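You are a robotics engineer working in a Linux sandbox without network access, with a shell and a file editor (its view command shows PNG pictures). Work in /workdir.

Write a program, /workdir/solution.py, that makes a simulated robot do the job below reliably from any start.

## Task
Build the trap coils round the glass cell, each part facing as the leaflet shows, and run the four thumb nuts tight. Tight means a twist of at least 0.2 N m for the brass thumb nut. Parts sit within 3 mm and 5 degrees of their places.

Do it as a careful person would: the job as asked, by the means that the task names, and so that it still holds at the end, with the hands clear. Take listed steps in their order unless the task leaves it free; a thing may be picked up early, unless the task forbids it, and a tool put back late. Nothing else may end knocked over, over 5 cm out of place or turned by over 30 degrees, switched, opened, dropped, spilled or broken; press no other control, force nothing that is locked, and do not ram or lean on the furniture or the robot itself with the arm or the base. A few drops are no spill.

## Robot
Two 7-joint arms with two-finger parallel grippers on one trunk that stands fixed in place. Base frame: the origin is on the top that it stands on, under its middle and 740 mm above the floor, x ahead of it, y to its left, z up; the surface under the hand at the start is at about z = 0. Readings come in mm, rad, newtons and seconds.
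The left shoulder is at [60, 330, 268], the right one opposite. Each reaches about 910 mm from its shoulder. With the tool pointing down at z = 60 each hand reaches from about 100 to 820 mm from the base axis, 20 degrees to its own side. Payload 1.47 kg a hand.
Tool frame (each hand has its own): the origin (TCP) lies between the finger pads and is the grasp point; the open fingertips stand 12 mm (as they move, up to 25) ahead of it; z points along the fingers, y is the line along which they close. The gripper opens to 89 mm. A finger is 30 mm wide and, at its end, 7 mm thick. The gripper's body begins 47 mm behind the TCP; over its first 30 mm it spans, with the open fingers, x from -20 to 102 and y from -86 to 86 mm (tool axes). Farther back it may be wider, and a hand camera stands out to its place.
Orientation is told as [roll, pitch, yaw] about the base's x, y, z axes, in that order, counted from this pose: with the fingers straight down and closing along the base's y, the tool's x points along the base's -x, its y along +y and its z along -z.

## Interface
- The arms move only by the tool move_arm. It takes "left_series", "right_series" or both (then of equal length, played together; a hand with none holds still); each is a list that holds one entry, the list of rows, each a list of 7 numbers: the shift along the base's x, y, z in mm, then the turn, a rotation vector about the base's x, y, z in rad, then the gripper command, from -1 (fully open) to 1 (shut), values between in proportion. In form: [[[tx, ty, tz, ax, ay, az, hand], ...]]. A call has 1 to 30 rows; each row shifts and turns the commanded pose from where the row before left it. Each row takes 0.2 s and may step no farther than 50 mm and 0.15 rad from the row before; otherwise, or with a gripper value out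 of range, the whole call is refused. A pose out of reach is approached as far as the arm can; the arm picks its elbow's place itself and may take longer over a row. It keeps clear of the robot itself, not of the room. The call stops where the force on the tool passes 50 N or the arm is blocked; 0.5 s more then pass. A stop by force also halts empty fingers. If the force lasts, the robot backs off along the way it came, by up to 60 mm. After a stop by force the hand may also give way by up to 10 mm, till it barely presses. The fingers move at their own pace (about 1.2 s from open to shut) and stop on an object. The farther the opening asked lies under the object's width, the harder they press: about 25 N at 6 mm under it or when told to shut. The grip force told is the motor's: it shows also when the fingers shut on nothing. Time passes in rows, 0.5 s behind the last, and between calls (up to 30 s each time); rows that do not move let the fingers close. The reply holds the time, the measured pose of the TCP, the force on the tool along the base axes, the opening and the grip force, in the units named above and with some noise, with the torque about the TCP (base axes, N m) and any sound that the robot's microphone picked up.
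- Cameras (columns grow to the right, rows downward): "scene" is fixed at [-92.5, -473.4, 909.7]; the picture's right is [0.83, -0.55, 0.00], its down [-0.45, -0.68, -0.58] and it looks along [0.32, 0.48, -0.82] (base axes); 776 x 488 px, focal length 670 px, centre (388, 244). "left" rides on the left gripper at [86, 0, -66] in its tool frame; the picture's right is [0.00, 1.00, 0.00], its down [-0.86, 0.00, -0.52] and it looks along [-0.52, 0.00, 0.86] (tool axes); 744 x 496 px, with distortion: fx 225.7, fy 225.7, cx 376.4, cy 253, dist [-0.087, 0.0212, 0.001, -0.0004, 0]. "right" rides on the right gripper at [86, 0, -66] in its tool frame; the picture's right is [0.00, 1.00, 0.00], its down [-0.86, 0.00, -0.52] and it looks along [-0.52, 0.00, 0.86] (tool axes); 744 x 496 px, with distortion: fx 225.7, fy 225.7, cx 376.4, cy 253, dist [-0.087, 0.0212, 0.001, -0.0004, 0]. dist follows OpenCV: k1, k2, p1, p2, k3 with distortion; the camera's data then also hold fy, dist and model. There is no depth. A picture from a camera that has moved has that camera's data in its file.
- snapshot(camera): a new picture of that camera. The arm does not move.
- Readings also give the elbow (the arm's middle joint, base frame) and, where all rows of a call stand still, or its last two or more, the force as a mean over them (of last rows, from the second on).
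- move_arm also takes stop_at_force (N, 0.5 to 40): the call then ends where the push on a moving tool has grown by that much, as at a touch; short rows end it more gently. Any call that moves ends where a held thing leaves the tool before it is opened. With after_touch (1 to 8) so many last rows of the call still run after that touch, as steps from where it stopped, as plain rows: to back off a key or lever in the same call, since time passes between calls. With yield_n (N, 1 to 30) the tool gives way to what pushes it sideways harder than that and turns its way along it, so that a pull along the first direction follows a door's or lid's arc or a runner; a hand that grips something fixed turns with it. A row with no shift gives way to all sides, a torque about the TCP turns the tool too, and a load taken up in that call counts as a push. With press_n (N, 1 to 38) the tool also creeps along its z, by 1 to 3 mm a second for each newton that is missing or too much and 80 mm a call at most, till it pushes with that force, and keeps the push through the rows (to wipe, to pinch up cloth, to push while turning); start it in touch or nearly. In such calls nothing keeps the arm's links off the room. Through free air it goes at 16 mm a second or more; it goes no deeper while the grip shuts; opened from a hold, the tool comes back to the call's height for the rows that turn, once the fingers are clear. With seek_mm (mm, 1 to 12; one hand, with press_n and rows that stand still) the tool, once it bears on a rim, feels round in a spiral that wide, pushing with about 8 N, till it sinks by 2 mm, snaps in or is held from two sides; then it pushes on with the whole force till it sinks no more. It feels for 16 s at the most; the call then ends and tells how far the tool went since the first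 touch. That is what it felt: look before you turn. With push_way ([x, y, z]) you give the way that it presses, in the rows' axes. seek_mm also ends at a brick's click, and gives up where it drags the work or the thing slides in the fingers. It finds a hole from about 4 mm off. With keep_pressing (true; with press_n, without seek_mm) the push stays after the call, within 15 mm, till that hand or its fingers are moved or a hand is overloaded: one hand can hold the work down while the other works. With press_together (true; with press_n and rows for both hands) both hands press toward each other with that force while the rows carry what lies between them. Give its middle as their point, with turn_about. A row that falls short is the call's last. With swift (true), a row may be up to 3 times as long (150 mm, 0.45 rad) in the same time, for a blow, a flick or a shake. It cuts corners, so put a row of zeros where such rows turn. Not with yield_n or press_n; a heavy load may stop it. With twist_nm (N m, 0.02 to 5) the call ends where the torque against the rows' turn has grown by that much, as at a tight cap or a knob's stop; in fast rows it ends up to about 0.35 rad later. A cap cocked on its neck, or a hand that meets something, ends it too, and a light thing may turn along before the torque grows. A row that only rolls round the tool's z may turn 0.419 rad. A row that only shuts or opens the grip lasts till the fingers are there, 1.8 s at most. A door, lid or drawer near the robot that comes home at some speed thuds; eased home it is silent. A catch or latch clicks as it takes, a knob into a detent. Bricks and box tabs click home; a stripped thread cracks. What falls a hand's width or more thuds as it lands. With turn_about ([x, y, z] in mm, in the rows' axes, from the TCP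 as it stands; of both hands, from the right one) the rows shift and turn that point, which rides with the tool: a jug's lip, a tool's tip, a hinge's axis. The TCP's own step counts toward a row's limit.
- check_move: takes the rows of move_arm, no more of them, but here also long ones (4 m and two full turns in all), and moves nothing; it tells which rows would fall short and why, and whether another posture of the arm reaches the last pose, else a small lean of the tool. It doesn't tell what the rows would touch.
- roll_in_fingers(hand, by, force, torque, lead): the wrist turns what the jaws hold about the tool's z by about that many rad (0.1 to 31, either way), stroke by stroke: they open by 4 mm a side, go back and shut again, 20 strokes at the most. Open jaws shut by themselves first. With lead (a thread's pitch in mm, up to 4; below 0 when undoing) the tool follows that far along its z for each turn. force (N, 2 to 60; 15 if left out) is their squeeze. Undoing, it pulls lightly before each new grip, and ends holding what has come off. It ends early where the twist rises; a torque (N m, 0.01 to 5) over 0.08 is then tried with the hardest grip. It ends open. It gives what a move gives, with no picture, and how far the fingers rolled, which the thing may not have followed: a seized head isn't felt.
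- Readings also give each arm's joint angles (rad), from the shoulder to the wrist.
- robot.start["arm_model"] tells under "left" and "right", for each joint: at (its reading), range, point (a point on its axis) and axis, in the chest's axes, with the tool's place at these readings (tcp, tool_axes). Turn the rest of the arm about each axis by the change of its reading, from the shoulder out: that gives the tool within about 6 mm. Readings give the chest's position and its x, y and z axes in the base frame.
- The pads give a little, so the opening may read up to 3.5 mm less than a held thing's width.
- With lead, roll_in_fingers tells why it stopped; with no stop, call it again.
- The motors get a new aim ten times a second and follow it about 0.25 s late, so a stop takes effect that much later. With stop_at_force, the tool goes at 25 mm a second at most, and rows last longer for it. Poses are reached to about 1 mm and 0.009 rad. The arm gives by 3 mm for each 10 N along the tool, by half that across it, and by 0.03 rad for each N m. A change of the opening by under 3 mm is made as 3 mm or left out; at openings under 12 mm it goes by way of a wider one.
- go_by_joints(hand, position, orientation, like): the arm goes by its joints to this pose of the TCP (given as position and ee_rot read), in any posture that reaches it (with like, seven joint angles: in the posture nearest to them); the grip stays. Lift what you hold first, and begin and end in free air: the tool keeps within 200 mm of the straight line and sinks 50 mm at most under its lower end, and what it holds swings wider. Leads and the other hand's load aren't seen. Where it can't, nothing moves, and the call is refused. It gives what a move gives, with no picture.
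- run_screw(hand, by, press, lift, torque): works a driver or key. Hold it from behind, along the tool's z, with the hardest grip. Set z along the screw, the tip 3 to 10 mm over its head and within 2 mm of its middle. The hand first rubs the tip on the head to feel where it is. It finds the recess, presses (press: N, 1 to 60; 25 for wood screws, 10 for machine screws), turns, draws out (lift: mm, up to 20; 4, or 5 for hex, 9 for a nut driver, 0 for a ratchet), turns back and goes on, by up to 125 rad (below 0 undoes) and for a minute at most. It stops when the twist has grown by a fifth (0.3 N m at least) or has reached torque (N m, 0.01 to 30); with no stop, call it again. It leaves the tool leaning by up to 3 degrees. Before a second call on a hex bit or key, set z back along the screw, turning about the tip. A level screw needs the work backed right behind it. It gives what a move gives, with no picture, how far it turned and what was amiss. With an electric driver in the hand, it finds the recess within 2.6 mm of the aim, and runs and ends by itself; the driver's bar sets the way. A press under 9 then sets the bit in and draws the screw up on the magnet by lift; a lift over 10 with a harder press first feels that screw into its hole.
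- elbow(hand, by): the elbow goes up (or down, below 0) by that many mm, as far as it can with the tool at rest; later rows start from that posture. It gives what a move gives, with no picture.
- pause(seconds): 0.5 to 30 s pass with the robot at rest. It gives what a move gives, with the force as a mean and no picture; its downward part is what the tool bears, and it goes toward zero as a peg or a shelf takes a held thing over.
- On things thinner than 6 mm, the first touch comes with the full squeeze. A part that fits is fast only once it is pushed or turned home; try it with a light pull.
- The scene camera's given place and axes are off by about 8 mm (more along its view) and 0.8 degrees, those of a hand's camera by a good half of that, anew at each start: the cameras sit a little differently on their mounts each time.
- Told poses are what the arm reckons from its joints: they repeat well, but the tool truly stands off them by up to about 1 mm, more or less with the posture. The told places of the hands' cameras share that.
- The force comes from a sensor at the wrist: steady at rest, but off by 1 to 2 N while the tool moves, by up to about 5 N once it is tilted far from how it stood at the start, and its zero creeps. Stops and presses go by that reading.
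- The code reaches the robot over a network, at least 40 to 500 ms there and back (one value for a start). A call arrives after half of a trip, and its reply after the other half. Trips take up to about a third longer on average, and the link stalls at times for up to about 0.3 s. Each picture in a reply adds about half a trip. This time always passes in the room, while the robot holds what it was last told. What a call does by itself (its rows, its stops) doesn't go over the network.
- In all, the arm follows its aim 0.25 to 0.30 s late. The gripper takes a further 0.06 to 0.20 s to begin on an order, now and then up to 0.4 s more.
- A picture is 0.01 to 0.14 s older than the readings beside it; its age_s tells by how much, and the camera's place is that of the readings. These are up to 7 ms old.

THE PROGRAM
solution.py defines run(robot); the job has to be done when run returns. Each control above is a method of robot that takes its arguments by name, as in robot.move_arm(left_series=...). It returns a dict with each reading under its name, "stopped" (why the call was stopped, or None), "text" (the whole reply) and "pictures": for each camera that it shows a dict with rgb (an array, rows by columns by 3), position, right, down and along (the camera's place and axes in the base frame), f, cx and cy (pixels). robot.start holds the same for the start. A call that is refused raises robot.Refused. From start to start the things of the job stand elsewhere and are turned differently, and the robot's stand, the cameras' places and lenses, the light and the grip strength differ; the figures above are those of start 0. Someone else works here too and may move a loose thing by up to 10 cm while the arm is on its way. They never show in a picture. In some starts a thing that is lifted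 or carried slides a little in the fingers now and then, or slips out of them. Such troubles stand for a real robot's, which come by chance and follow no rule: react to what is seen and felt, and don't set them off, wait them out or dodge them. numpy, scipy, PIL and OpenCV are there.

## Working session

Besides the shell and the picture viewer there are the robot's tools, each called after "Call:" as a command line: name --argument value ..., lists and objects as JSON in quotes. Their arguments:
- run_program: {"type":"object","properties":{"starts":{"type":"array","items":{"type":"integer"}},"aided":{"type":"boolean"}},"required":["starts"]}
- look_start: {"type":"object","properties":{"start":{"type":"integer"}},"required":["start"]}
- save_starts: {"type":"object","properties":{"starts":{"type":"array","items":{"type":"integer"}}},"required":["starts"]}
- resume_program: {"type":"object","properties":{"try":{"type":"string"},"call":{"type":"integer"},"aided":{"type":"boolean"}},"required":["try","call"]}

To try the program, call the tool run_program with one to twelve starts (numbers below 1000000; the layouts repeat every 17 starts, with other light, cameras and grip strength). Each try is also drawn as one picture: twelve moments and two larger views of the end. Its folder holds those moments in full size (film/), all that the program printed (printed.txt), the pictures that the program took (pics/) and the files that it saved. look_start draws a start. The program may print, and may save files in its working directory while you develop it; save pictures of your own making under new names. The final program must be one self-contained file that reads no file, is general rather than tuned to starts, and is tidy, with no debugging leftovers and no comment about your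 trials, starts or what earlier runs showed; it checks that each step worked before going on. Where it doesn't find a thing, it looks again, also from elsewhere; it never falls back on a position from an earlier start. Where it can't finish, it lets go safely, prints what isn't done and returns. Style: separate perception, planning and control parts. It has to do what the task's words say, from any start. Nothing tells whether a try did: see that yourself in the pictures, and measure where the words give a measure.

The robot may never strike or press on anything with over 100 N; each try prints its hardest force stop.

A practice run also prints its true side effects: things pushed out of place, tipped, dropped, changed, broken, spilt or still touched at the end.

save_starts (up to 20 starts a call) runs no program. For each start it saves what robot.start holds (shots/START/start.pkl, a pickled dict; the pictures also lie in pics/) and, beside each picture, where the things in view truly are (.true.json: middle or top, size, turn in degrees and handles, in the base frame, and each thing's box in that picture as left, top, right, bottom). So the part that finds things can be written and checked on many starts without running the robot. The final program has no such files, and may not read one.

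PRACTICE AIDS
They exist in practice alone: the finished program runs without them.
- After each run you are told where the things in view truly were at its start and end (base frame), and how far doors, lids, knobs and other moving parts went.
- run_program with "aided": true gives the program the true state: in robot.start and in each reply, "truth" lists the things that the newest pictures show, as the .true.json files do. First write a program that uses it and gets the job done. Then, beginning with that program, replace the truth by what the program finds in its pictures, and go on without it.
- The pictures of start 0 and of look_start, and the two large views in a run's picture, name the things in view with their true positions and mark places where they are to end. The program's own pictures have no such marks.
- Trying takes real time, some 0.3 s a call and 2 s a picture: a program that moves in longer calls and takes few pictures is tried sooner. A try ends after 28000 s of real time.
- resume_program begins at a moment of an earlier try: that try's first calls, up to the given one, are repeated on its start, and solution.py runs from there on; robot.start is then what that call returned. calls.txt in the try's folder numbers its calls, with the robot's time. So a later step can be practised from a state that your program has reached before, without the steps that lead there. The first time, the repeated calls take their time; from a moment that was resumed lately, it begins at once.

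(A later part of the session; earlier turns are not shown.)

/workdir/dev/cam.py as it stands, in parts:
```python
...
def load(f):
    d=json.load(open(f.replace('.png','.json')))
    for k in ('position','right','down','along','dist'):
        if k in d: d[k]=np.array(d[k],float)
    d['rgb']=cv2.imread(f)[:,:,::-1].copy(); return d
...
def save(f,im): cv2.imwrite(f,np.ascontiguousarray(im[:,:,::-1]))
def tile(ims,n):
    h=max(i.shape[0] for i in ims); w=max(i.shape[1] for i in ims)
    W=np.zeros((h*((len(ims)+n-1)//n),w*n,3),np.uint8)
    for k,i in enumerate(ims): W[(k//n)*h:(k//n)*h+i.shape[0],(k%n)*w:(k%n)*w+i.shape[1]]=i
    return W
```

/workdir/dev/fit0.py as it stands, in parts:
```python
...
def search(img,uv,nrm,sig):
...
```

View /workdir/pics/t.png

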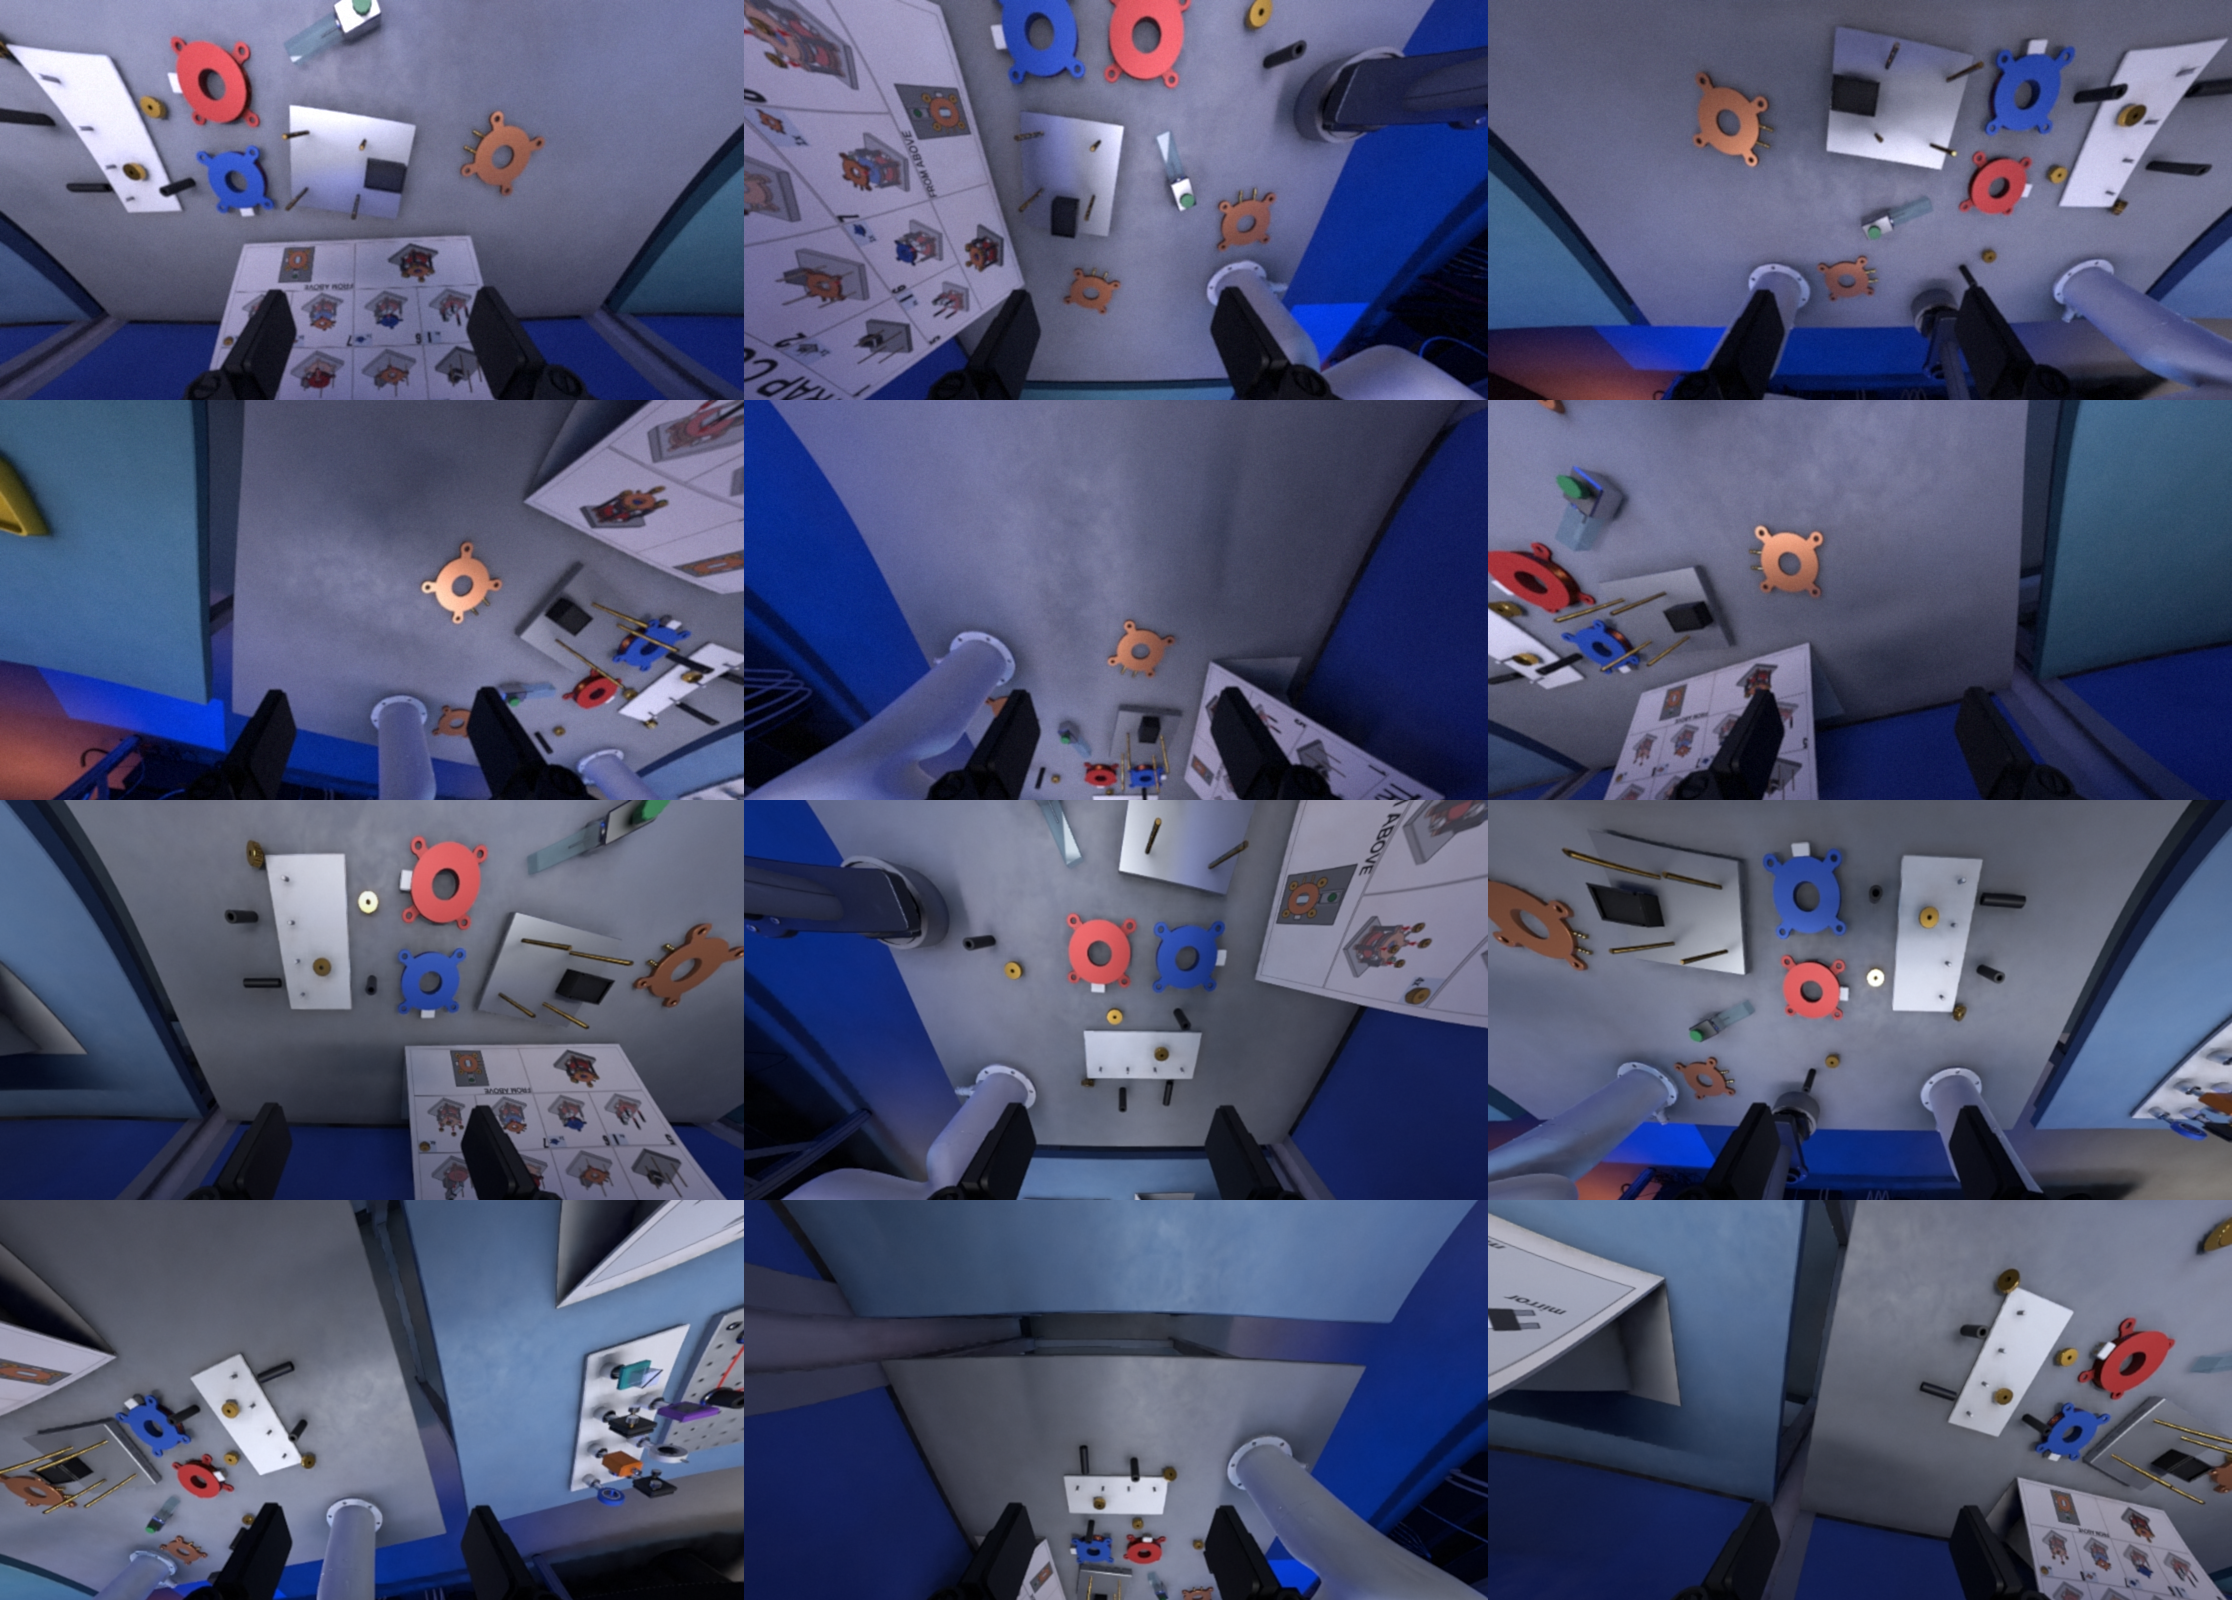

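Call:
run_program --starts '[1,2,3,4,5,6,7,8,10,11,12,14]' --aided true

```text
start 1: the program ran to its end; ended at 113 s after 70 calls; force stops 0; side effects: none; picture: runs/012_start1/film.png
truly, at the start (base frame, mm): coil stand middle [341.0, 198.0, 57.0], turned -87.0 degrees; copper cooling plate middle [223.0, 419.0, 4.0], turned -129.0 degrees; red coil middle [272.0, 20.0, 10.0], turned -75.0 degrees; glass vacuum cell middle [365.0, 555.0, 22.0], turned -5.0 degrees; blue coil middle [415.0, 11.0, 10.0], turned -90.0 degrees; copper cooling plate middle [386.0, 361.0, 4.0], turned -74.0 degrees; black spacer middle [223.0, -110.0, 29.0], turned -95.0 degrees; black spacer middle [624.0, -117.0, 29.0], turned 55.0 degrees; black spacer middle [140.0, 137.0, 29.0], turned 70.0 degrees; black spacer middle [464.0, 164.0, 29.0], turned 2.0 degrees; brass thumb nut middle [359.0, -118.0, 16.0], turned -56.0 degrees; brass thumb nut middle [173.0, -172.0, 8.0], turned 135.0 degrees; brass thumb nut middle [542.0, -15.0, 8.0], turned 99.0 degrees; coil leaflet middle [606.0, 232.0, 133.0], turned -92.0 degrees; peg board middle [340.0, -145.0, 12.0], turned -90.0 degrees
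truly, at the end (base frame, mm): coil stand middle [341.0, 198.0, 57.0], turned -87.0 degrees; copper cooling plate middle [223.0, 419.0, 4.0], turned -129.0 degrees; red coil middle [272.0, 20.0, 10.0], turned -75.0 degrees; glass vacuum cell middle [365.0, 555.0, 22.0], turned -5.0 degrees; blue coil middle [415.0, 11.0, 10.0], turned -90.0 degrees; copper cooling plate middle [386.0, 361.0, 4.0], turned -74.0 degrees; black spacer middle [223.0, -110.0, 29.0], turned -95.0 degrees; black spacer middle [624.0, -117.0, 29.0], turned 55.0 degrees; black spacer middle [140.0, 137.0, 29.0], turned 70.0 degrees; black spacer middle [464.0, 164.0, 29.0], turned 2.0 degrees; brass thumb nut middle [359.0, -118.0, 16.0], turned -56.0 degrees; brass thumb nut middle [173.0, -172.0, 8.0], turned 135.0 degrees; brass thumb nut middle [92.0, -225.0, 8.0], turned 19.0 degrees; brass thumb nut middle [542.0, -15.0, 8.0], turned 99.0 degrees; splitter cube middle [239.0, -732.0, 45.0], turned -90.0 degrees; mirror mount middle [171.0, -732.0, 49.0], turned -90.0 degrees

start 2: the program ran to its end; ended at 122 s after 70 calls; force stops 0; side effects: none; picture: runs/012_start2/film.png
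truly, at the start (base frame, mm): coil stand middle [298.0, 18.0, 57.0], turned -85.0 degrees; copper cooling plate middle [241.0, 238.0, 4.0], turned -69.0 degrees; red coil middle [100.0, -133.0, 10.0], turned -40.0 degrees; glass vacuum cell middle [358.0, 368.0, 22.0], turned -165.0 degrees; blue coil middle [288.0, -156.0, 10.0], turned 117.0 degrees; copper cooling plate middle [387.0, 177.0, 4.0], turned -83.0 degrees; black spacer middle [218.0, -307.0, 37.0], turned -38.0 degrees; black spacer middle [274.0, -423.0, 7.0], turned 173.0 degrees; black spacer middle [256.0, -427.0, 29.0], turned 40.0 degrees; black spacer middle [275.0, -300.0, 37.0], turned -129.0 degrees; brass thumb nut middle [602.0, -390.0, 8.0], turned -51.0 degrees; brass thumb nut middle [396.0, -244.0, 8.0], turned 141.0 degrees; brass thumb nut middle [430.0, -481.0, 8.0], turned 179.0 degrees; brass thumb nut middle [496.0, -240.0, 8.0], turned 120.0 degrees; coil leaflet middle [577.0, 42.0, 133.0], turned -88.0 degrees; peg board middle [247.0, -325.0, 12.0], turned -100.0 degrees
truly, at the end (base frame, mm): coil stand middle [298.0, 18.0, 57.0], turned -85.0 degrees; copper cooling plate middle [241.0, 238.0, 4.0], turned -69.0 degrees; red coil middle [100.0, -133.0, 10.0], turned -40.0 degrees; glass vacuum cell middle [358.0, 368.0, 22.0], turned -165.0 degrees; blue coil middle [288.0, -156.0, 10.0], turned 117.0 degrees; copper cooling plate middle [387.0, 177.0, 4.0], turned -83.0 degrees; black spacer middle [218.0, -307.0, 37.0], turned -38.0 degrees; black spacer middle [274.0, -423.0, 7.0], turned 173.0 degrees; black spacer middle [256.0, -427.0, 29.0], turned 40.0 degrees; black spacer middle [275.0, -300.0, 37.0], turned -129.0 degrees; brass thumb nut middle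 [602.0, -390.0, 8.0], turned -51.0 degrees; brass thumb nut middle [396.0, -244.0, 8.0], turned 141.0 degrees; brass thumb nut middle [430.0, -481.0, 8.0], turned 179.0 degrees; brass thumb nut middle [496.0, -240.0, 8.0], turned 120.0 degrees; peg board middle [247.0, -325.0, 12.0], turned -100.0 degrees

start 3: the program ran to its end; ended at 117 s after 70 calls; force stops 0; side effects: none; picture: runs/012_start3/film.png
truly, at the start (base frame, mm): coil stand middle [380.0, -225.0, 57.0], turned -106.0 degrees; copper cooling plate middle [156.0, -126.0, 4.0], turned 140.0 degrees; red coil middle [275.0, -389.0, 10.0], turned -90.0 degrees; glass vacuum cell middle [219.0, 40.0, 22.0], turned 42.0 degrees; blue coil middle [438.0, -399.0, 10.0], turned 173.0 degrees; copper cooling plate middle [526.0, 112.0, 4.0], turned -129.0 degrees; black spacer middle [485.0, -613.0, 29.0], turned 20.0 degrees; black spacer middle [412.0, -640.0, 29.0], turned -58.0 degrees; black spacer middle [205.0, -484.0, 29.0], turned -118.0 degrees; black spacer middle [309.0, -560.0, 37.0], turned 159.0 degrees; brass thumb nut middle [559.0, -492.0, 8.0], turned 136.0 degrees; brass thumb nut middle [383.0, -503.0, 16.0], turned 16.0 degrees; brass thumb nut middle [135.0, -622.0, 8.0], turned -39.0 degrees; brass thumb nut middle [164.0, -299.0, 8.0], turned -54.0 degrees; coil leaflet middle [619.0, -210.0, 133.0], turned -90.0 degrees
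truly, at the end (base frame, mm): coil stand middle [380.0, -225.0, 57.0], turned -106.0 degrees; copper cooling plate middle [156.0, -126.0, 4.0], turned 140.0 degrees; red coil middle [275.0, -389.0, 10.0], turned -90.0 degrees; glass vacuum cell middle [219.0, 40.0, 22.0], turned 42.0 degrees; blue coil middle [438.0, -399.0, 10.0], turned 173.0 degrees; copper cooling plate middle [526.0, 112.0, 4.0], turned -129.0 degrees; black spacer middle [485.0, -613.0, 29.0], turned 20.0 degrees; black spacer middle [412.0, -640.0, 29.0], turned -58.0 degrees; black spacer middle [205.0, -484.0, 29.0], turned -118.0 degrees; black spacer middle [309.0, -560.0, 37.0], turned 159.0 degrees; brass thumb nut middle [559.0, -492.0, 8.0], turned 136.0 degrees; brass thumb nut middle [383.0, -503.0, 16.0], turned 16.0 degrees; brass thumb nut middle [135.0, -622.0, 8.0], turned -39.0 degrees; brass thumb nut middle [164.0, -299.0, 8.0], turned -54.0 degrees; peg board middle [340.0, -545.0, 12.0], turned -90.0 degrees; scrap tray middle [275.0, 720.0, 13.0], turned -90.0 degrees

start 4: the program ran to its end; ended at 112 s after 69 calls; force stops 0; side effects: none; picture: runs/012_start4/film.png
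truly, at the start (base frame, mm): coil stand middle [385.0, 97.0, 57.0], turned -90.0 degrees; copper cooling plate middle [228.0, 279.0, 4.0], turned 11.0 degrees; red coil middle [276.0, -92.0, 10.0], turned -75.0 degrees; glass vacuum cell middle [248.0, 458.0, 22.0], turned 83.0 degrees; blue coil middle [430.0, -77.0, 10.0], turned -134.0 degrees; copper cooling plate middle [405.0, 345.0, 4.0], turned -92.0 degrees; black spacer middle [399.0, -294.0, 37.0], turned -158.0 degrees; black spacer middle [184.0, -172.0, 29.0], turned -98.0 degrees; black spacer middle [250.0, -334.0, 29.0], turned -23.0 degrees; black spacer middle [448.0, -351.0, 29.0], turned 1.0 degrees; brass thumb nut middle [185.0, 74.0, 8.0], turned -90.0 degrees; brass thumb nut middle [415.0, -225.0, 16.0], turned -13.0 degrees; brass thumb nut middle [128.0, -227.0, 8.0], turned -53.0 degrees; brass thumb nut middle [238.0, -203.0, 8.0], turned -78.0 degrees; peg board middle [390.0, -243.0, 12.0], turned -94.0 degrees; coil leaflet middle [619.0, 90.0, 133.0], turned -90.0 degrees
truly, at the end (base frame, mm): coil stand middle [385.0, 97.0, 57.0], turned -90.0 degrees; copper cooling plate middle [228.0, 279.0, 4.0], turned 11.0 degrees; red coil middle [276.0, -92.0, 10.0], turned -75.0 degrees; glass vacuum cell middle [248.0, 458.0, 22.0], turned 83.0 degrees; blue coil middle [430.0, -77.0, 10.0], turned -134.0 degrees; copper cooling plate middle [405.0, 345.0, 4.0], turned -92.0 degrees; black spacer middle [399.0, -294.0, 37.0], turned -158.0 degrees; black spacer middle [184.0, -172.0, 29.0], turned -98.0 degrees; black spacer middle [250.0, -334.0, 29.0], turned -23.0 degrees; black spacer middle [448.0, -351.0, 29.0], turned 1.0 degrees; brass thumb nut middle [185.0, 74.0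, 8.0], turned -90.0 degrees; brass thumb nut middle [415.0, -225.0, 16.0], turned -13.0 degrees; brass thumb nut middle [128.0, -227.0, 8.0], turned -53.0 degrees; brass thumb nut middle [238.0, -203.0, 8.0], turned -78.0 degrees; splitter cube middle [239.0, -832.0, 45.0], turned -90.0 degrees; mirror mount middle [171.0, -832.0, 49.0], turned -90.0 degrees

start 5: the program ran to its end; ended at 144 s after 70 calls; force stops 0; side effects: none; picture: runs/012_start5/film.png
truly, at the start (base frame, mm): coil stand middle [321.0, -72.0, 57.0], turned -174.0 degrees; copper cooling plate middle [142.0, -18.0, 4.0], turned 58.0 degrees; red coil middle [292.0, -291.0, 10.0], turned -89.0 degrees; glass vacuum cell middle [430.0, 190.0, 22.0], turned 35.0 degrees; blue coil middle [435.0, -276.0, 10.0], turned -63.0 degrees; copper cooling plate middle [313.0, 130.0, 4.0], turned -91.0 degrees; black spacer middle [502.0, -375.0, 29.0], turned 147.0 degrees; black spacer middle [167.0, -492.0, 29.0], turned 139.0 degrees; black spacer middle [245.0, -491.0, 37.0], turned -11.0 degrees; black spacer middle [178.0, -237.0, 29.0], turned 103.0 degrees; brass thumb nut middle [378.0, -529.0, 8.0], turned -85.0 degrees; brass thumb nut middle [136.0, -432.0, 8.0], turned 48.0 degrees; brass thumb nut middle [399.0, -382.0, 9.0], turned -97.0 degrees; brass thumb nut middle [552.0, -421.0, 8.0], turned -157.0 degrees; coil leaflet middle [619.0, -110.0, 133.0], turned -90.0 degrees; peg board middle [340.0, -445.0, 12.0], turned -90.0 degrees
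truly, at the end (base frame, mm): coil stand middle [321.0, -72.0, 57.0], turned -174.0 degrees; copper cooling plate middle [142.0, -18.0, 4.0], turned 58.0 degrees; red coil middle [292.0, -291.0, 10.0], turned -89.0 degrees; glass vacuum cell middle [430.0, 190.0, 22.0], turned 35.0 degrees; blue coil middle [435.0, -276.0, 10.0], turned -63.0 degrees; copper cooling plate middle [313.0, 130.0, 4.0], turned -91.0 degrees; black spacer middle [502.0, -375.0, 29.0], turned 147.0 degrees; black spacer middle [167.0, -492.0, 29.0], turned 139.0 degrees; black spacer middle [245.0, -491.0, 37.0], turned -11.0 degrees; black spacer middle [178.0, -237.0, 29.0], turned 103.0 degrees; brass thumb nut middle [378.0, -529.0, 8.0], turned -85.0 degrees; brass thumb nut middle [136.0, -432.0, 8.0], turned 48.0 degrees; brass thumb nut middle [399.0, -382.0, 9.0], turned -97.0 degrees; brass thumb nut middle [552.0, -421.0, 8.0], turned -157.0 degrees; peg board middle [340.0, -445.0, 12.0], turned -90.0 degrees

start 6: the program ran to its end; ended at 114 s after 69 calls; force stops 0; side effects: none; picture: runs/012_start6/film.png
truly, at the start (base frame, mm): coil stand middle [333.0, 114.0, 57.0], turned -85.0 degrees; copper cooling plate middle [239.0, 319.0, 4.0], turned -53.0 degrees; red coil middle [219.0, -85.0, 10.0], turned 11.0 degrees; glass vacuum cell middle [369.0, 473.0, 22.0], turned 87.0 degrees; blue coil middle [368.0, -65.0, 10.0], turned -88.0 degrees; copper cooling plate middle [418.0, 300.0, 4.0], turned 33.0 degrees; black spacer middle [514.0, -201.0, 29.0], turned 21.0 degrees; black spacer middle [120.0, -159.0, 29.0], turned -179.0 degrees; black spacer middle [382.0, -162.0, 29.0], turned 142.0 degrees; black spacer middle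 [477.0, 59.0, 29.0], turned -10.0 degrees; brass thumb nut middle [453.0, -243.0, 11.0], turned -33.0 degrees; brass thumb nut middle [170.0, 134.0, 8.0], turned -129.0 degrees; brass thumb nut middle [195.0, -290.0, 8.0], turned 28.0 degrees; brass thumb nut middle [443.0, -166.0, 8.0], turned 136.0 degrees; peg board middle [340.0, -245.0, 12.0], turned -90.0 degrees; coil leaflet middle [619.0, 90.0, 133.0], turned -90.0 degrees
truly, at the end (base frame, mm): coil stand middle [333.0, 114.0, 57.0], turned -85.0 degrees; copper cooling plate middle [239.0, 319.0, 4.0], turned -53.0 degrees; red coil middle [219.0, -85.0, 10.0], turned 11.0 degrees; glass vacuum cell middle [369.0, 473.0, 22.0], turned 87.0 degrees; blue coil middle [368.0, -65.0, 10.0], turned -88.0 degrees; copper cooling plate middle [418.0, 300.0, 4.0], turned 33.0 degrees; black spacer middle [514.0, -201.0, 29.0], turned 21.0 degrees; black spacer middle [120.0, -159.0, 29.0], turned -179.0 degrees; black spacer middle [382.0, -162.0, 29.0], turned 142.0 degrees; black spacer middle [477.0, 59.0, 29.0], turned -10.0 degrees; brass thumb nut middle [453.0, -243.0, 11.0], turned -33.0 degrees; brass thumb nut middle [170.0, 134.0, 8.0], turned -129.0 degrees; brass thumb nut middle [195.0, -290.0, 8.0], turned 28.0 degrees; brass thumb nut middle [443.0, -166.0, 8.0], turned 136.0 degrees; splitter cube middle [239.0, -832.0, 45.0], turned -90.0 degrees; mirror mount middle [171.0, -832.0, 49.0], turned -90.0 degrees

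start 7: the program ran to its end; ended at 105 s after 69 calls; force stops 0; side effects: none; picture: runs/012_start7/film.png
truly, at the start (base frame, mm): coil stand middle [276.0, 140.0, 57.0], turned -90.0 degrees; copper cooling plate middle [342.0, 314.0, 4.0], turned 29.0 degrees; red coil middle [217.0, -9.0, 10.0], turned -96.0 degrees; glass vacuum cell middle [125.0, 200.0, 22.0], turned 168.0 degrees; blue coil middle [364.0, -17.0, 10.0], turned 172.0 degrees; copper cooling plate middle [234.0, 481.0, 4.0], turned 125.0 degrees; black spacer middle [350.0, -189.0, 37.0], turned -94.0 degrees; black spacer middle [418.0, -295.0, 29.0], turned 59.0 degrees; black spacer middle [471.0, -126.0, 29.0], turned -149.0 degrees; black spacer middle [251.0, -167.0, 37.0], turned -141.0 degrees; brass thumb nut middle [407.0, 145.0, 8.0], turned 174.0 degrees; brass thumb nut middle [249.0, -102.0, 8.0], turned -15.0 degrees; brass thumb nut middle [322.0, -115.0, 8.0], turned 46.0 degrees; brass thumb nut middle [533.0, -150.0, 8.0], turned -68.0 degrees; coil leaflet middle [556.0, 171.0, 133.0], turned -90.0 degrees; peg board middle [290.0, -195.0, 12.0], turned -90.0 degrees
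truly, at the end (base frame, mm): coil stand middle [276.0, 140.0, 57.0], turned -90.0 degrees; copper cooling plate middle [342.0, 314.0, 4.0], turned 29.0 degrees; red coil middle [217.0, -9.0, 10.0], turned -96.0 degrees; glass vacuum cell middle [125.0, 200.0, 22.0], turned 168.0 degrees; blue coil middle [364.0, -17.0, 10.0], turned 172.0 degrees; copper cooling plate middle [234.0, 481.0, 4.0], turned 125.0 degrees; black spacer middle [350.0, -189.0, 37.0], turned -94.0 degrees; black spacer middle [418.0, -295.0, 29.0], turned 59.0 degrees; black spacer middle [471.0, -126.0, 29.0], turned -149.0 degrees; black spacer middle [251.0, -167.0, 37.0], turned -141.0 degrees; brass thumb nut middle [407.0, 145.0, 8.0], turned 174.0 degrees; brass thumb nut middle [249.0, -102.0, 8.0], turned -15.0 degrees; brass thumb nut middle [322.0, -115.0, 8.0], turned 46.0 degrees; brass thumb nut middle [533.0, -150.0, 8.0], turned -68.0 degrees; splitter cube middle [189.0, -782.0, 45.0], turned -90.0 degrees; mirror mount middle [121.0, -782.0, 49.0], turned -90.0 degrees

start 8: the program ran to its end; ended at 131 s after 70 calls; force stops 0; side effects: none; picture: runs/012_start8/film.png
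truly, at the start (base frame, mm): coil stand middle [326.0, -110.0, 57.0], turned -90.0 degrees; copper cooling plate middle [161.0, -60.0, 4.0], turned -79.0 degrees; red coil middle [263.0, -264.0, 10.0], turned -86.0 degrees; glass vacuum cell middle [331.0, 335.0, 22.0], turned 132.0 degrees; blue coil middle [405.0, -275.0, 10.0], turned 98.0 degrees; copper cooling plate middle [381.0, 82.0, 4.0], turned 56.0 degrees; black spacer middle [275.0, -360.0, 29.0], turned -79.0 degrees; black spacer middle [594.0, -375.0, 29.0], turned 108.0 degrees; black spacer middle [158.0, -496.0, 29.0], turned -162.0 degrees; black spacer middle [483.0, -177.0, 29.0], turned 84.0 degrees; brass thumb nut middle [388.0, -379.0, 8.0], turned -89.0 degrees; brass thumb nut middle [296.0, -434.0, 16.0], turned 52.0 degrees; brass thumb nut middle [169.0, -220.0, 8.0], turned 1.0 degrees; coil leaflet middle [619.0, -110.0, 133.0], turned -90.0 degrees; peg board middle [352.0, -475.0, 12.0], turned -104.0 degrees
truly, at the end (base frame, mm): coil stand middle [326.0, -110.0, 57.0], turned -90.0 degrees; copper cooling plate middle [161.0, -60.0, 4.0], turned -79.0 degrees; red coil middle [263.0, -264.0, 10.0], turned -86.0 degrees; glass vacuum cell middle [331.0, 335.0, 22.0], turned 132.0 degrees; blue coil middle [405.0, -275.0, 10.0], turned 98.0 degrees; copper cooling plate middle [381.0, 82.0, 4.0], turned 56.0 degrees; black spacer middle [275.0, -360.0, 29.0], turned -79.0 degrees; black spacer middle [594.0, -375.0, 29.0], turned 108.0 degrees; black spacer middle [158.0, -496.0, 29.0], turned -162.0 degrees; black spacer middle [483.0, -177.0, 29.0], turned 84.0 degrees; brass thumb nut middle [388.0, -379.0, 8.0], turned -89.0 degrees; brass thumb nut middle [296.0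, -434.0, 16.0], turned 52.0 degrees; brass thumb nut middle [169.0, -220.0, 8.0], turned 1.0 degrees; brass thumb nut middle [90.0, -232.0, 8.0], turned 113.0 degrees; peg board middle [352.0, -475.0, 12.0], turned -104.0 degrees; scrap tray middle [275.0, 820.0, 13.0], turned -90.0 degrees

start 10: the program ran to its end; ended at 114 s after 78 calls; force stops 0; side effects: none; picture: runs/012_start10/film.png
truly, at the start (base frame, mm): coil stand middle [345.0, -18.0, 57.0], turned -106.0 degrees; copper cooling plate middle [279.0, 200.0, 4.0], turned -2.0 degrees; red coil middle [274.0, -211.0, 10.0], turned -102.0 degrees; glass vacuum cell middle [120.0, 74.0, 22.0], turned -1.0 degrees; blue coil middle [419.0, -188.0, 10.0], turned -88.0 degrees; copper cooling plate middle [435.0, 214.0, 4.0], turned -75.0 degrees; black spacer middle [433.0, -341.0, 37.0], turned 75.0 degrees; black spacer middle [132.0, -405.0, 29.0], turned 54.0 degrees; black spacer middle [464.0, -459.0, 29.0], turned 46.0 degrees; black spacer middle [59.0, -110.0, 29.0], turned -52.0 degrees; brass thumb nut middle [327.0, -502.0, 8.0], turned 168.0 degrees; brass thumb nut middle [597.0, -278.0, 8.0], turned -6.0 degrees; brass thumb nut middle [496.0, -364.0, 8.0], turned -100.0 degrees; brass thumb nut middle [410.0, -461.0, 8.0], turned 106.0 degrees; coil leaflet middle [619.0, -10.0, 133.0], turned -90.0 degrees; peg board middle [340.0, -345.0, 12.0], turned -90.0 degrees
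truly, at the end (base frame, mm): coil stand middle [345.0, -18.0, 57.0], turned -106.0 degrees; copper cooling plate middle [279.0, 200.0, 4.0], turned -2.0 degrees; red coil middle [274.0, -211.0, 10.0], turned -102.0 degrees; glass vacuum cell middle [120.0, 74.0, 22.0], turned -1.0 degrees; blue coil middle [419.0, -188.0, 10.0], turned -88.0 degrees; copper cooling plate middle [435.0, 214.0, 4.0], turned -75.0 degrees; black spacer middle [433.0, -341.0, 37.0], turned 75.0 degrees; black spacer middle [132.0, -405.0, 29.0], turned 54.0 degrees; black spacer middle [464.0, -459.0, 29.0], turned 46.0 degrees; black spacer middle [59.0, -110.0, 29.0], turned -52.0 degrees; brass thumb nut middle [327.0, -502.0, 8.0], turned 168.0 degrees; brass thumb nut middle [597.0, -278.0, 8.0], turned -6.0 degrees; brass thumb nut middle [496.0, -364.0, 8.0], turned -100.0 degrees; brass thumb nut middle [410.0, -461.0, 8.0], turned 106.0 degrees; peg board middle [340.0, -345.0, 12.0], turned -90.0 degrees

start 11: the program ran to its end; ended at 103 s after 69 calls; force stops 0; side effects: none; picture: runs/012_start11/film.png
truly, at the start (base frame, mm): coil stand middle [359.0, 90.0, 57.0], turned -76.0 degrees; copper cooling plate middle [70.0, 153.0, 4.0], turned -43.0 degrees; red coil middle [183.0, -78.0, 10.0], turned 14.0 degrees; glass vacuum cell middle [227.0, 350.0, 22.0], turned 168.0 degrees; blue coil middle [343.0, -104.0, 10.0], turned -111.0 degrees; copper cooling plate middle [464.0, 401.0, 4.0], turned -125.0 degrees; black spacer middle [600.0, -178.0, 29.0], turned 31.0 degrees; black spacer middle [565.0, -315.0, 29.0], turned 37.0 degrees; black spacer middle [485.0, -66.0, 29.0], turned -98.0 degrees; brass thumb nut middle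 [469.0, -139.0, 8.0], turned 78.0 degrees; brass thumb nut middle [434.0, -359.0, 8.0], turned 75.0 degrees; brass thumb nut middle [265.0, -372.0, 8.0], turned 65.0 degrees; brass thumb nut middle [283.0, -240.0, 16.0], turned 96.0 degrees; coil leaflet middle [619.0, 90.0, 133.0], turned -90.0 degrees; peg board middle [340.0, -245.0, 12.0], turned -90.0 degrees
truly, at the end (base frame, mm): coil stand middle [359.0, 90.0, 57.0], turned -76.0 degrees; copper cooling plate middle [70.0, 153.0, 4.0], turned -43.0 degrees; red coil middle [183.0, -78.0, 10.0], turned 14.0 degrees; glass vacuum cell middle [227.0, 350.0, 22.0], turned 168.0 degrees; blue coil middle [343.0, -104.0, 10.0], turned -111.0 degrees; copper cooling plate middle [464.0, 401.0, 4.0], turned -125.0 degrees; black spacer middle [185.0, -170.0, 29.0], turned -28.0 degrees; black spacer middle [600.0, -178.0, 29.0], turned 31.0 degrees; black spacer middle [565.0, -315.0, 29.0], turned 37.0 degrees; black spacer middle [485.0, -66.0, 29.0], turned -98.0 degrees; brass thumb nut middle [469.0, -139.0, 8.0], turned 78.0 degrees; brass thumb nut middle [434.0, -359.0, 8.0], turned 75.0 degrees; brass thumb nut middle [265.0, -372.0, 8.0], turned 65.0 degrees; brass thumb nut middle [283.0, -240.0, 16.0], turned 96.0 degrees; splitter cube middle [239.0, -832.0, 45.0], turned -90.0 degrees; mirror mount middle [171.0, -832.0, 49.0], turned -90.0 degrees

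start 12: the program ran to its end; ended at 113 s after 69 calls; force stops 0; side effects: none; picture: runs/012_start12/film.png
truly, at the start (base frame, mm): coil stand middle [362.0, 108.0, 57.0], turned -178.0 degrees; copper cooling plate middle [157.0, 195.0, 4.0], turned -89.0 degrees; red coil middle [240.0, -71.0, 10.0], turned 91.0 degrees; glass vacuum cell middle [202.0, 404.0, 22.0], turned 20.0 degrees; blue coil middle [187.0, 54.0, 10.0], turned 6.0 degrees; copper cooling plate middle [406.0, 423.0, 4.0], turned 119.0 degrees; black spacer middle [345.0, -328.0, 29.0], turned -148.0 degrees; black spacer middle [459.0, -355.0, 29.0], turned 35.0 degrees; black spacer middle [376.0, -37.0, 29.0], turned 102.0 degrees; black spacer middle [218.0, -302.0, 29.0], turned -128.0 degrees; brass thumb nut middle [562.0, -217.0, 8.0], turned -3.0 degrees; brass thumb nut middle [309.0, -380.0, 8.0], turned 150.0 degrees; brass thumb nut middle [293.0, -162.0, 11.0], turned 145.0 degrees; brass thumb nut middle [344.0, -174.0, 16.0], turned 92.0 degrees; coil leaflet middle [614.0, 50.0, 133.0], turned -90.0 degrees; peg board middle [372.0, -217.0, 12.0], turned -87.0 degrees
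truly, at the end (base frame, mm): coil stand middle [362.0, 108.0, 57.0], turned -178.0 degrees; copper cooling plate middle [157.0, 195.0, 4.0], turned -89.0 degrees; red coil middle [240.0, -71.0, 10.0], turned 91.0 degrees; glass vacuum cell middle [202.0, 404.0, 22.0], turned 20.0 degrees; blue coil middle [187.0, 54.0, 10.0], turned 6.0 degrees; copper cooling plate middle [406.0, 423.0, 4.0], turned 119.0 degrees; black spacer middle [345.0, -328.0, 29.0], turned -148.0 degrees; black spacer middle [459.0, -355.0, 29.0], turned 35.0 degrees; black spacer middle [376.0, -37.0, 29.0], turned 102.0 degrees; black spacer middle [218.0, -302.0, 29.0], turned -128.0 degrees; brass thumb nut middle [562.0, -217.0, 8.0], turned -3.0 degrees; brass thumb nut middle [309.0, -380.0, 8.0], turned 150.0 degrees; brass thumb nut middle [293.0, -162.0, 11.0], turned 145.0 degrees; brass thumb nut middle [344.0, -174.0, 16.0], turned 92.0 degrees; splitter cube middle [239.0, -832.0, 45.0], turned -90.0 degrees; mirror mount middle [171.0, -832.0, 49.0], turned -90.0 degrees

start 14: the program ran to its end; ended at 112 s after 70 calls; force stops 0; side effects: none; picture: runs/012_start14/film.png
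truly, at the start (base frame, mm): coil stand middle [345.0, -91.0, 57.0], turned -179.0 degrees; copper cooling plate middle [142.0, 69.0, 4.0], turned 85.0 degrees; red coil middle [287.0, -310.0, 10.0], turned -85.0 degrees; glass vacuum cell middle [373.0, 268.0, 22.0], turned 26.0 degrees; blue coil middle [421.0, -321.0, 10.0], turned 179.0 degrees; copper cooling plate middle [425.0, 80.0, 4.0], turned -90.0 degrees; black spacer middle [462.0, -419.0, 29.0], turned 173.0 degrees; black spacer middle [192.0, -198.0, 29.0], turned 145.0 degrees; black spacer middle [224.0, -471.0, 37.0], turned 16.0 degrees; black spacer middle [364.0, -431.0, 37.0], turned -170.0 degrees; brass thumb nut middle [519.0, -500.0, 8.0], turned -118.0 degrees; brass thumb nut middle [423.0, -229.0, 8.0], turned -136.0 degrees; brass thumb nut middle [226.0, -43.0, 8.0], turned -102.0 degrees; brass thumb nut middle [124.0, -435.0, 8.0], turned -156.0 degrees; coil leaflet middle [596.0, -95.0, 133.0], turned -92.0 degrees; peg board middle [312.0, -440.0, 12.0], turned -91.0 degrees
truly, at the end (base frame, mm): coil stand middle [345.0, -91.0, 57.0], turned -179.0 degrees; copper cooling plate middle [142.0, 69.0, 4.0], turned 85.0 degrees; red coil middle [287.0, -310.0, 10.0], turned -85.0 degrees; glass vacuum cell middle [373.0, 268.0, 22.0], turned 26.0 degrees; blue coil middle [421.0, -321.0, 10.0], turned 179.0 degrees; copper cooling plate middle [425.0, 80.0, 4.0], turned -90.0 degrees; black spacer middle [462.0, -419.0, 29.0], turned 173.0 degrees; black spacer middle [192.0, -198.0, 29.0], turned 145.0 degrees; black spacer middle [224.0, -471.0, 37.0], turned 16.0 degrees; black spacer middle [364.0, -431.0, 37.0], turned -170.0 degrees; brass thumb nut middle [519.0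, -500.0, 8.0], turned -118.0 degrees; brass thumb nut middle [423.0, -229.0, 8.0], turned -136.0 degrees; brass thumb nut middle [226.0, -43.0, 8.0], turned -102.0 degrees; brass thumb nut middle [124.0, -435.0, 8.0], turned -156.0 degrees; peg board middle [312.0, -440.0, 12.0], turned -91.0 degrees; scrap tray middle [275.0, 820.0, 13.0], turned -90.0 degrees
```

```bash
cd /workdir/dev
cat > data.py <<'E'
import pickle,glob,re,numpy as np
def starts(): return {int(re.search(r'start(\d+)',f).group(1)):f for f in sorted(glob.glob('/workdir/runs/01[12]_start*/log.pkl'))}
def get(n): return pickle.load(open(starts()[n],'rb'))
E
cat > v1.py <<'E'
from data import *
from cam import *
ims=[]
for n in sorted(starts()):
    L,T,_=get(n)
    s=[l for l in L if l[0]=='survey']
    im=s[6][3]['rgb'][:320,100:644].copy(); cv2.putText(im,str(n),(5,25),0,0.8,(0,255,0),2); ims.append(im)
save('/workdir/pics/t.png',tile(ims,4))
E
python3 v1.py; ls -la --time-style=full-iso ../runs/012_start*/log.pkl | cut -c25-; python3 -c "import numpy,scipy,cv2;print(numpy.__version__,scipy.__version__,cv2.__version__)"
```

```text
 22239732 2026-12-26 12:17:09.322130416 +0000 ../runs/012_start1/log.pkl
 22241201 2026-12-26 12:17:40.902131748 +0000 ../runs/012_start10/log.pkl
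 22241797 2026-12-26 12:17:39.958131708 +0000 ../runs/012_start11/log.pkl
 22239819 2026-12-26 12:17:40.746131741 +0000 ../runs/012_start12/log.pkl
 22241647 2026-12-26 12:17:23.170131000 +0000 ../runs/012_start14/log.pkl
 22241116 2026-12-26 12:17:30.990131329 +0000 ../runs/012_start2/log.pkl
 22241267 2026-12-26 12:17:11.662130514 +0000 ../runs/012_start3/log.pkl
 22241565 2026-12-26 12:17:38.686131654 +0000 ../runs/012_start4/log.pkl
 22241582 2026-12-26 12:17:21.718130938 +0000 ../runs/012_start5/log.pkl
 22241676 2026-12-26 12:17:07.722130348 +0000 ../runs/012_start6/log.pkl
 22240855 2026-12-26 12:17:19.118130829 +0000 ../runs/012_start7/log.pkl
 22240453 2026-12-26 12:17:29.858131282 +0000 ../runs/012_start8/log.pkl
2.3.5 1.16.1 4.12.0
```

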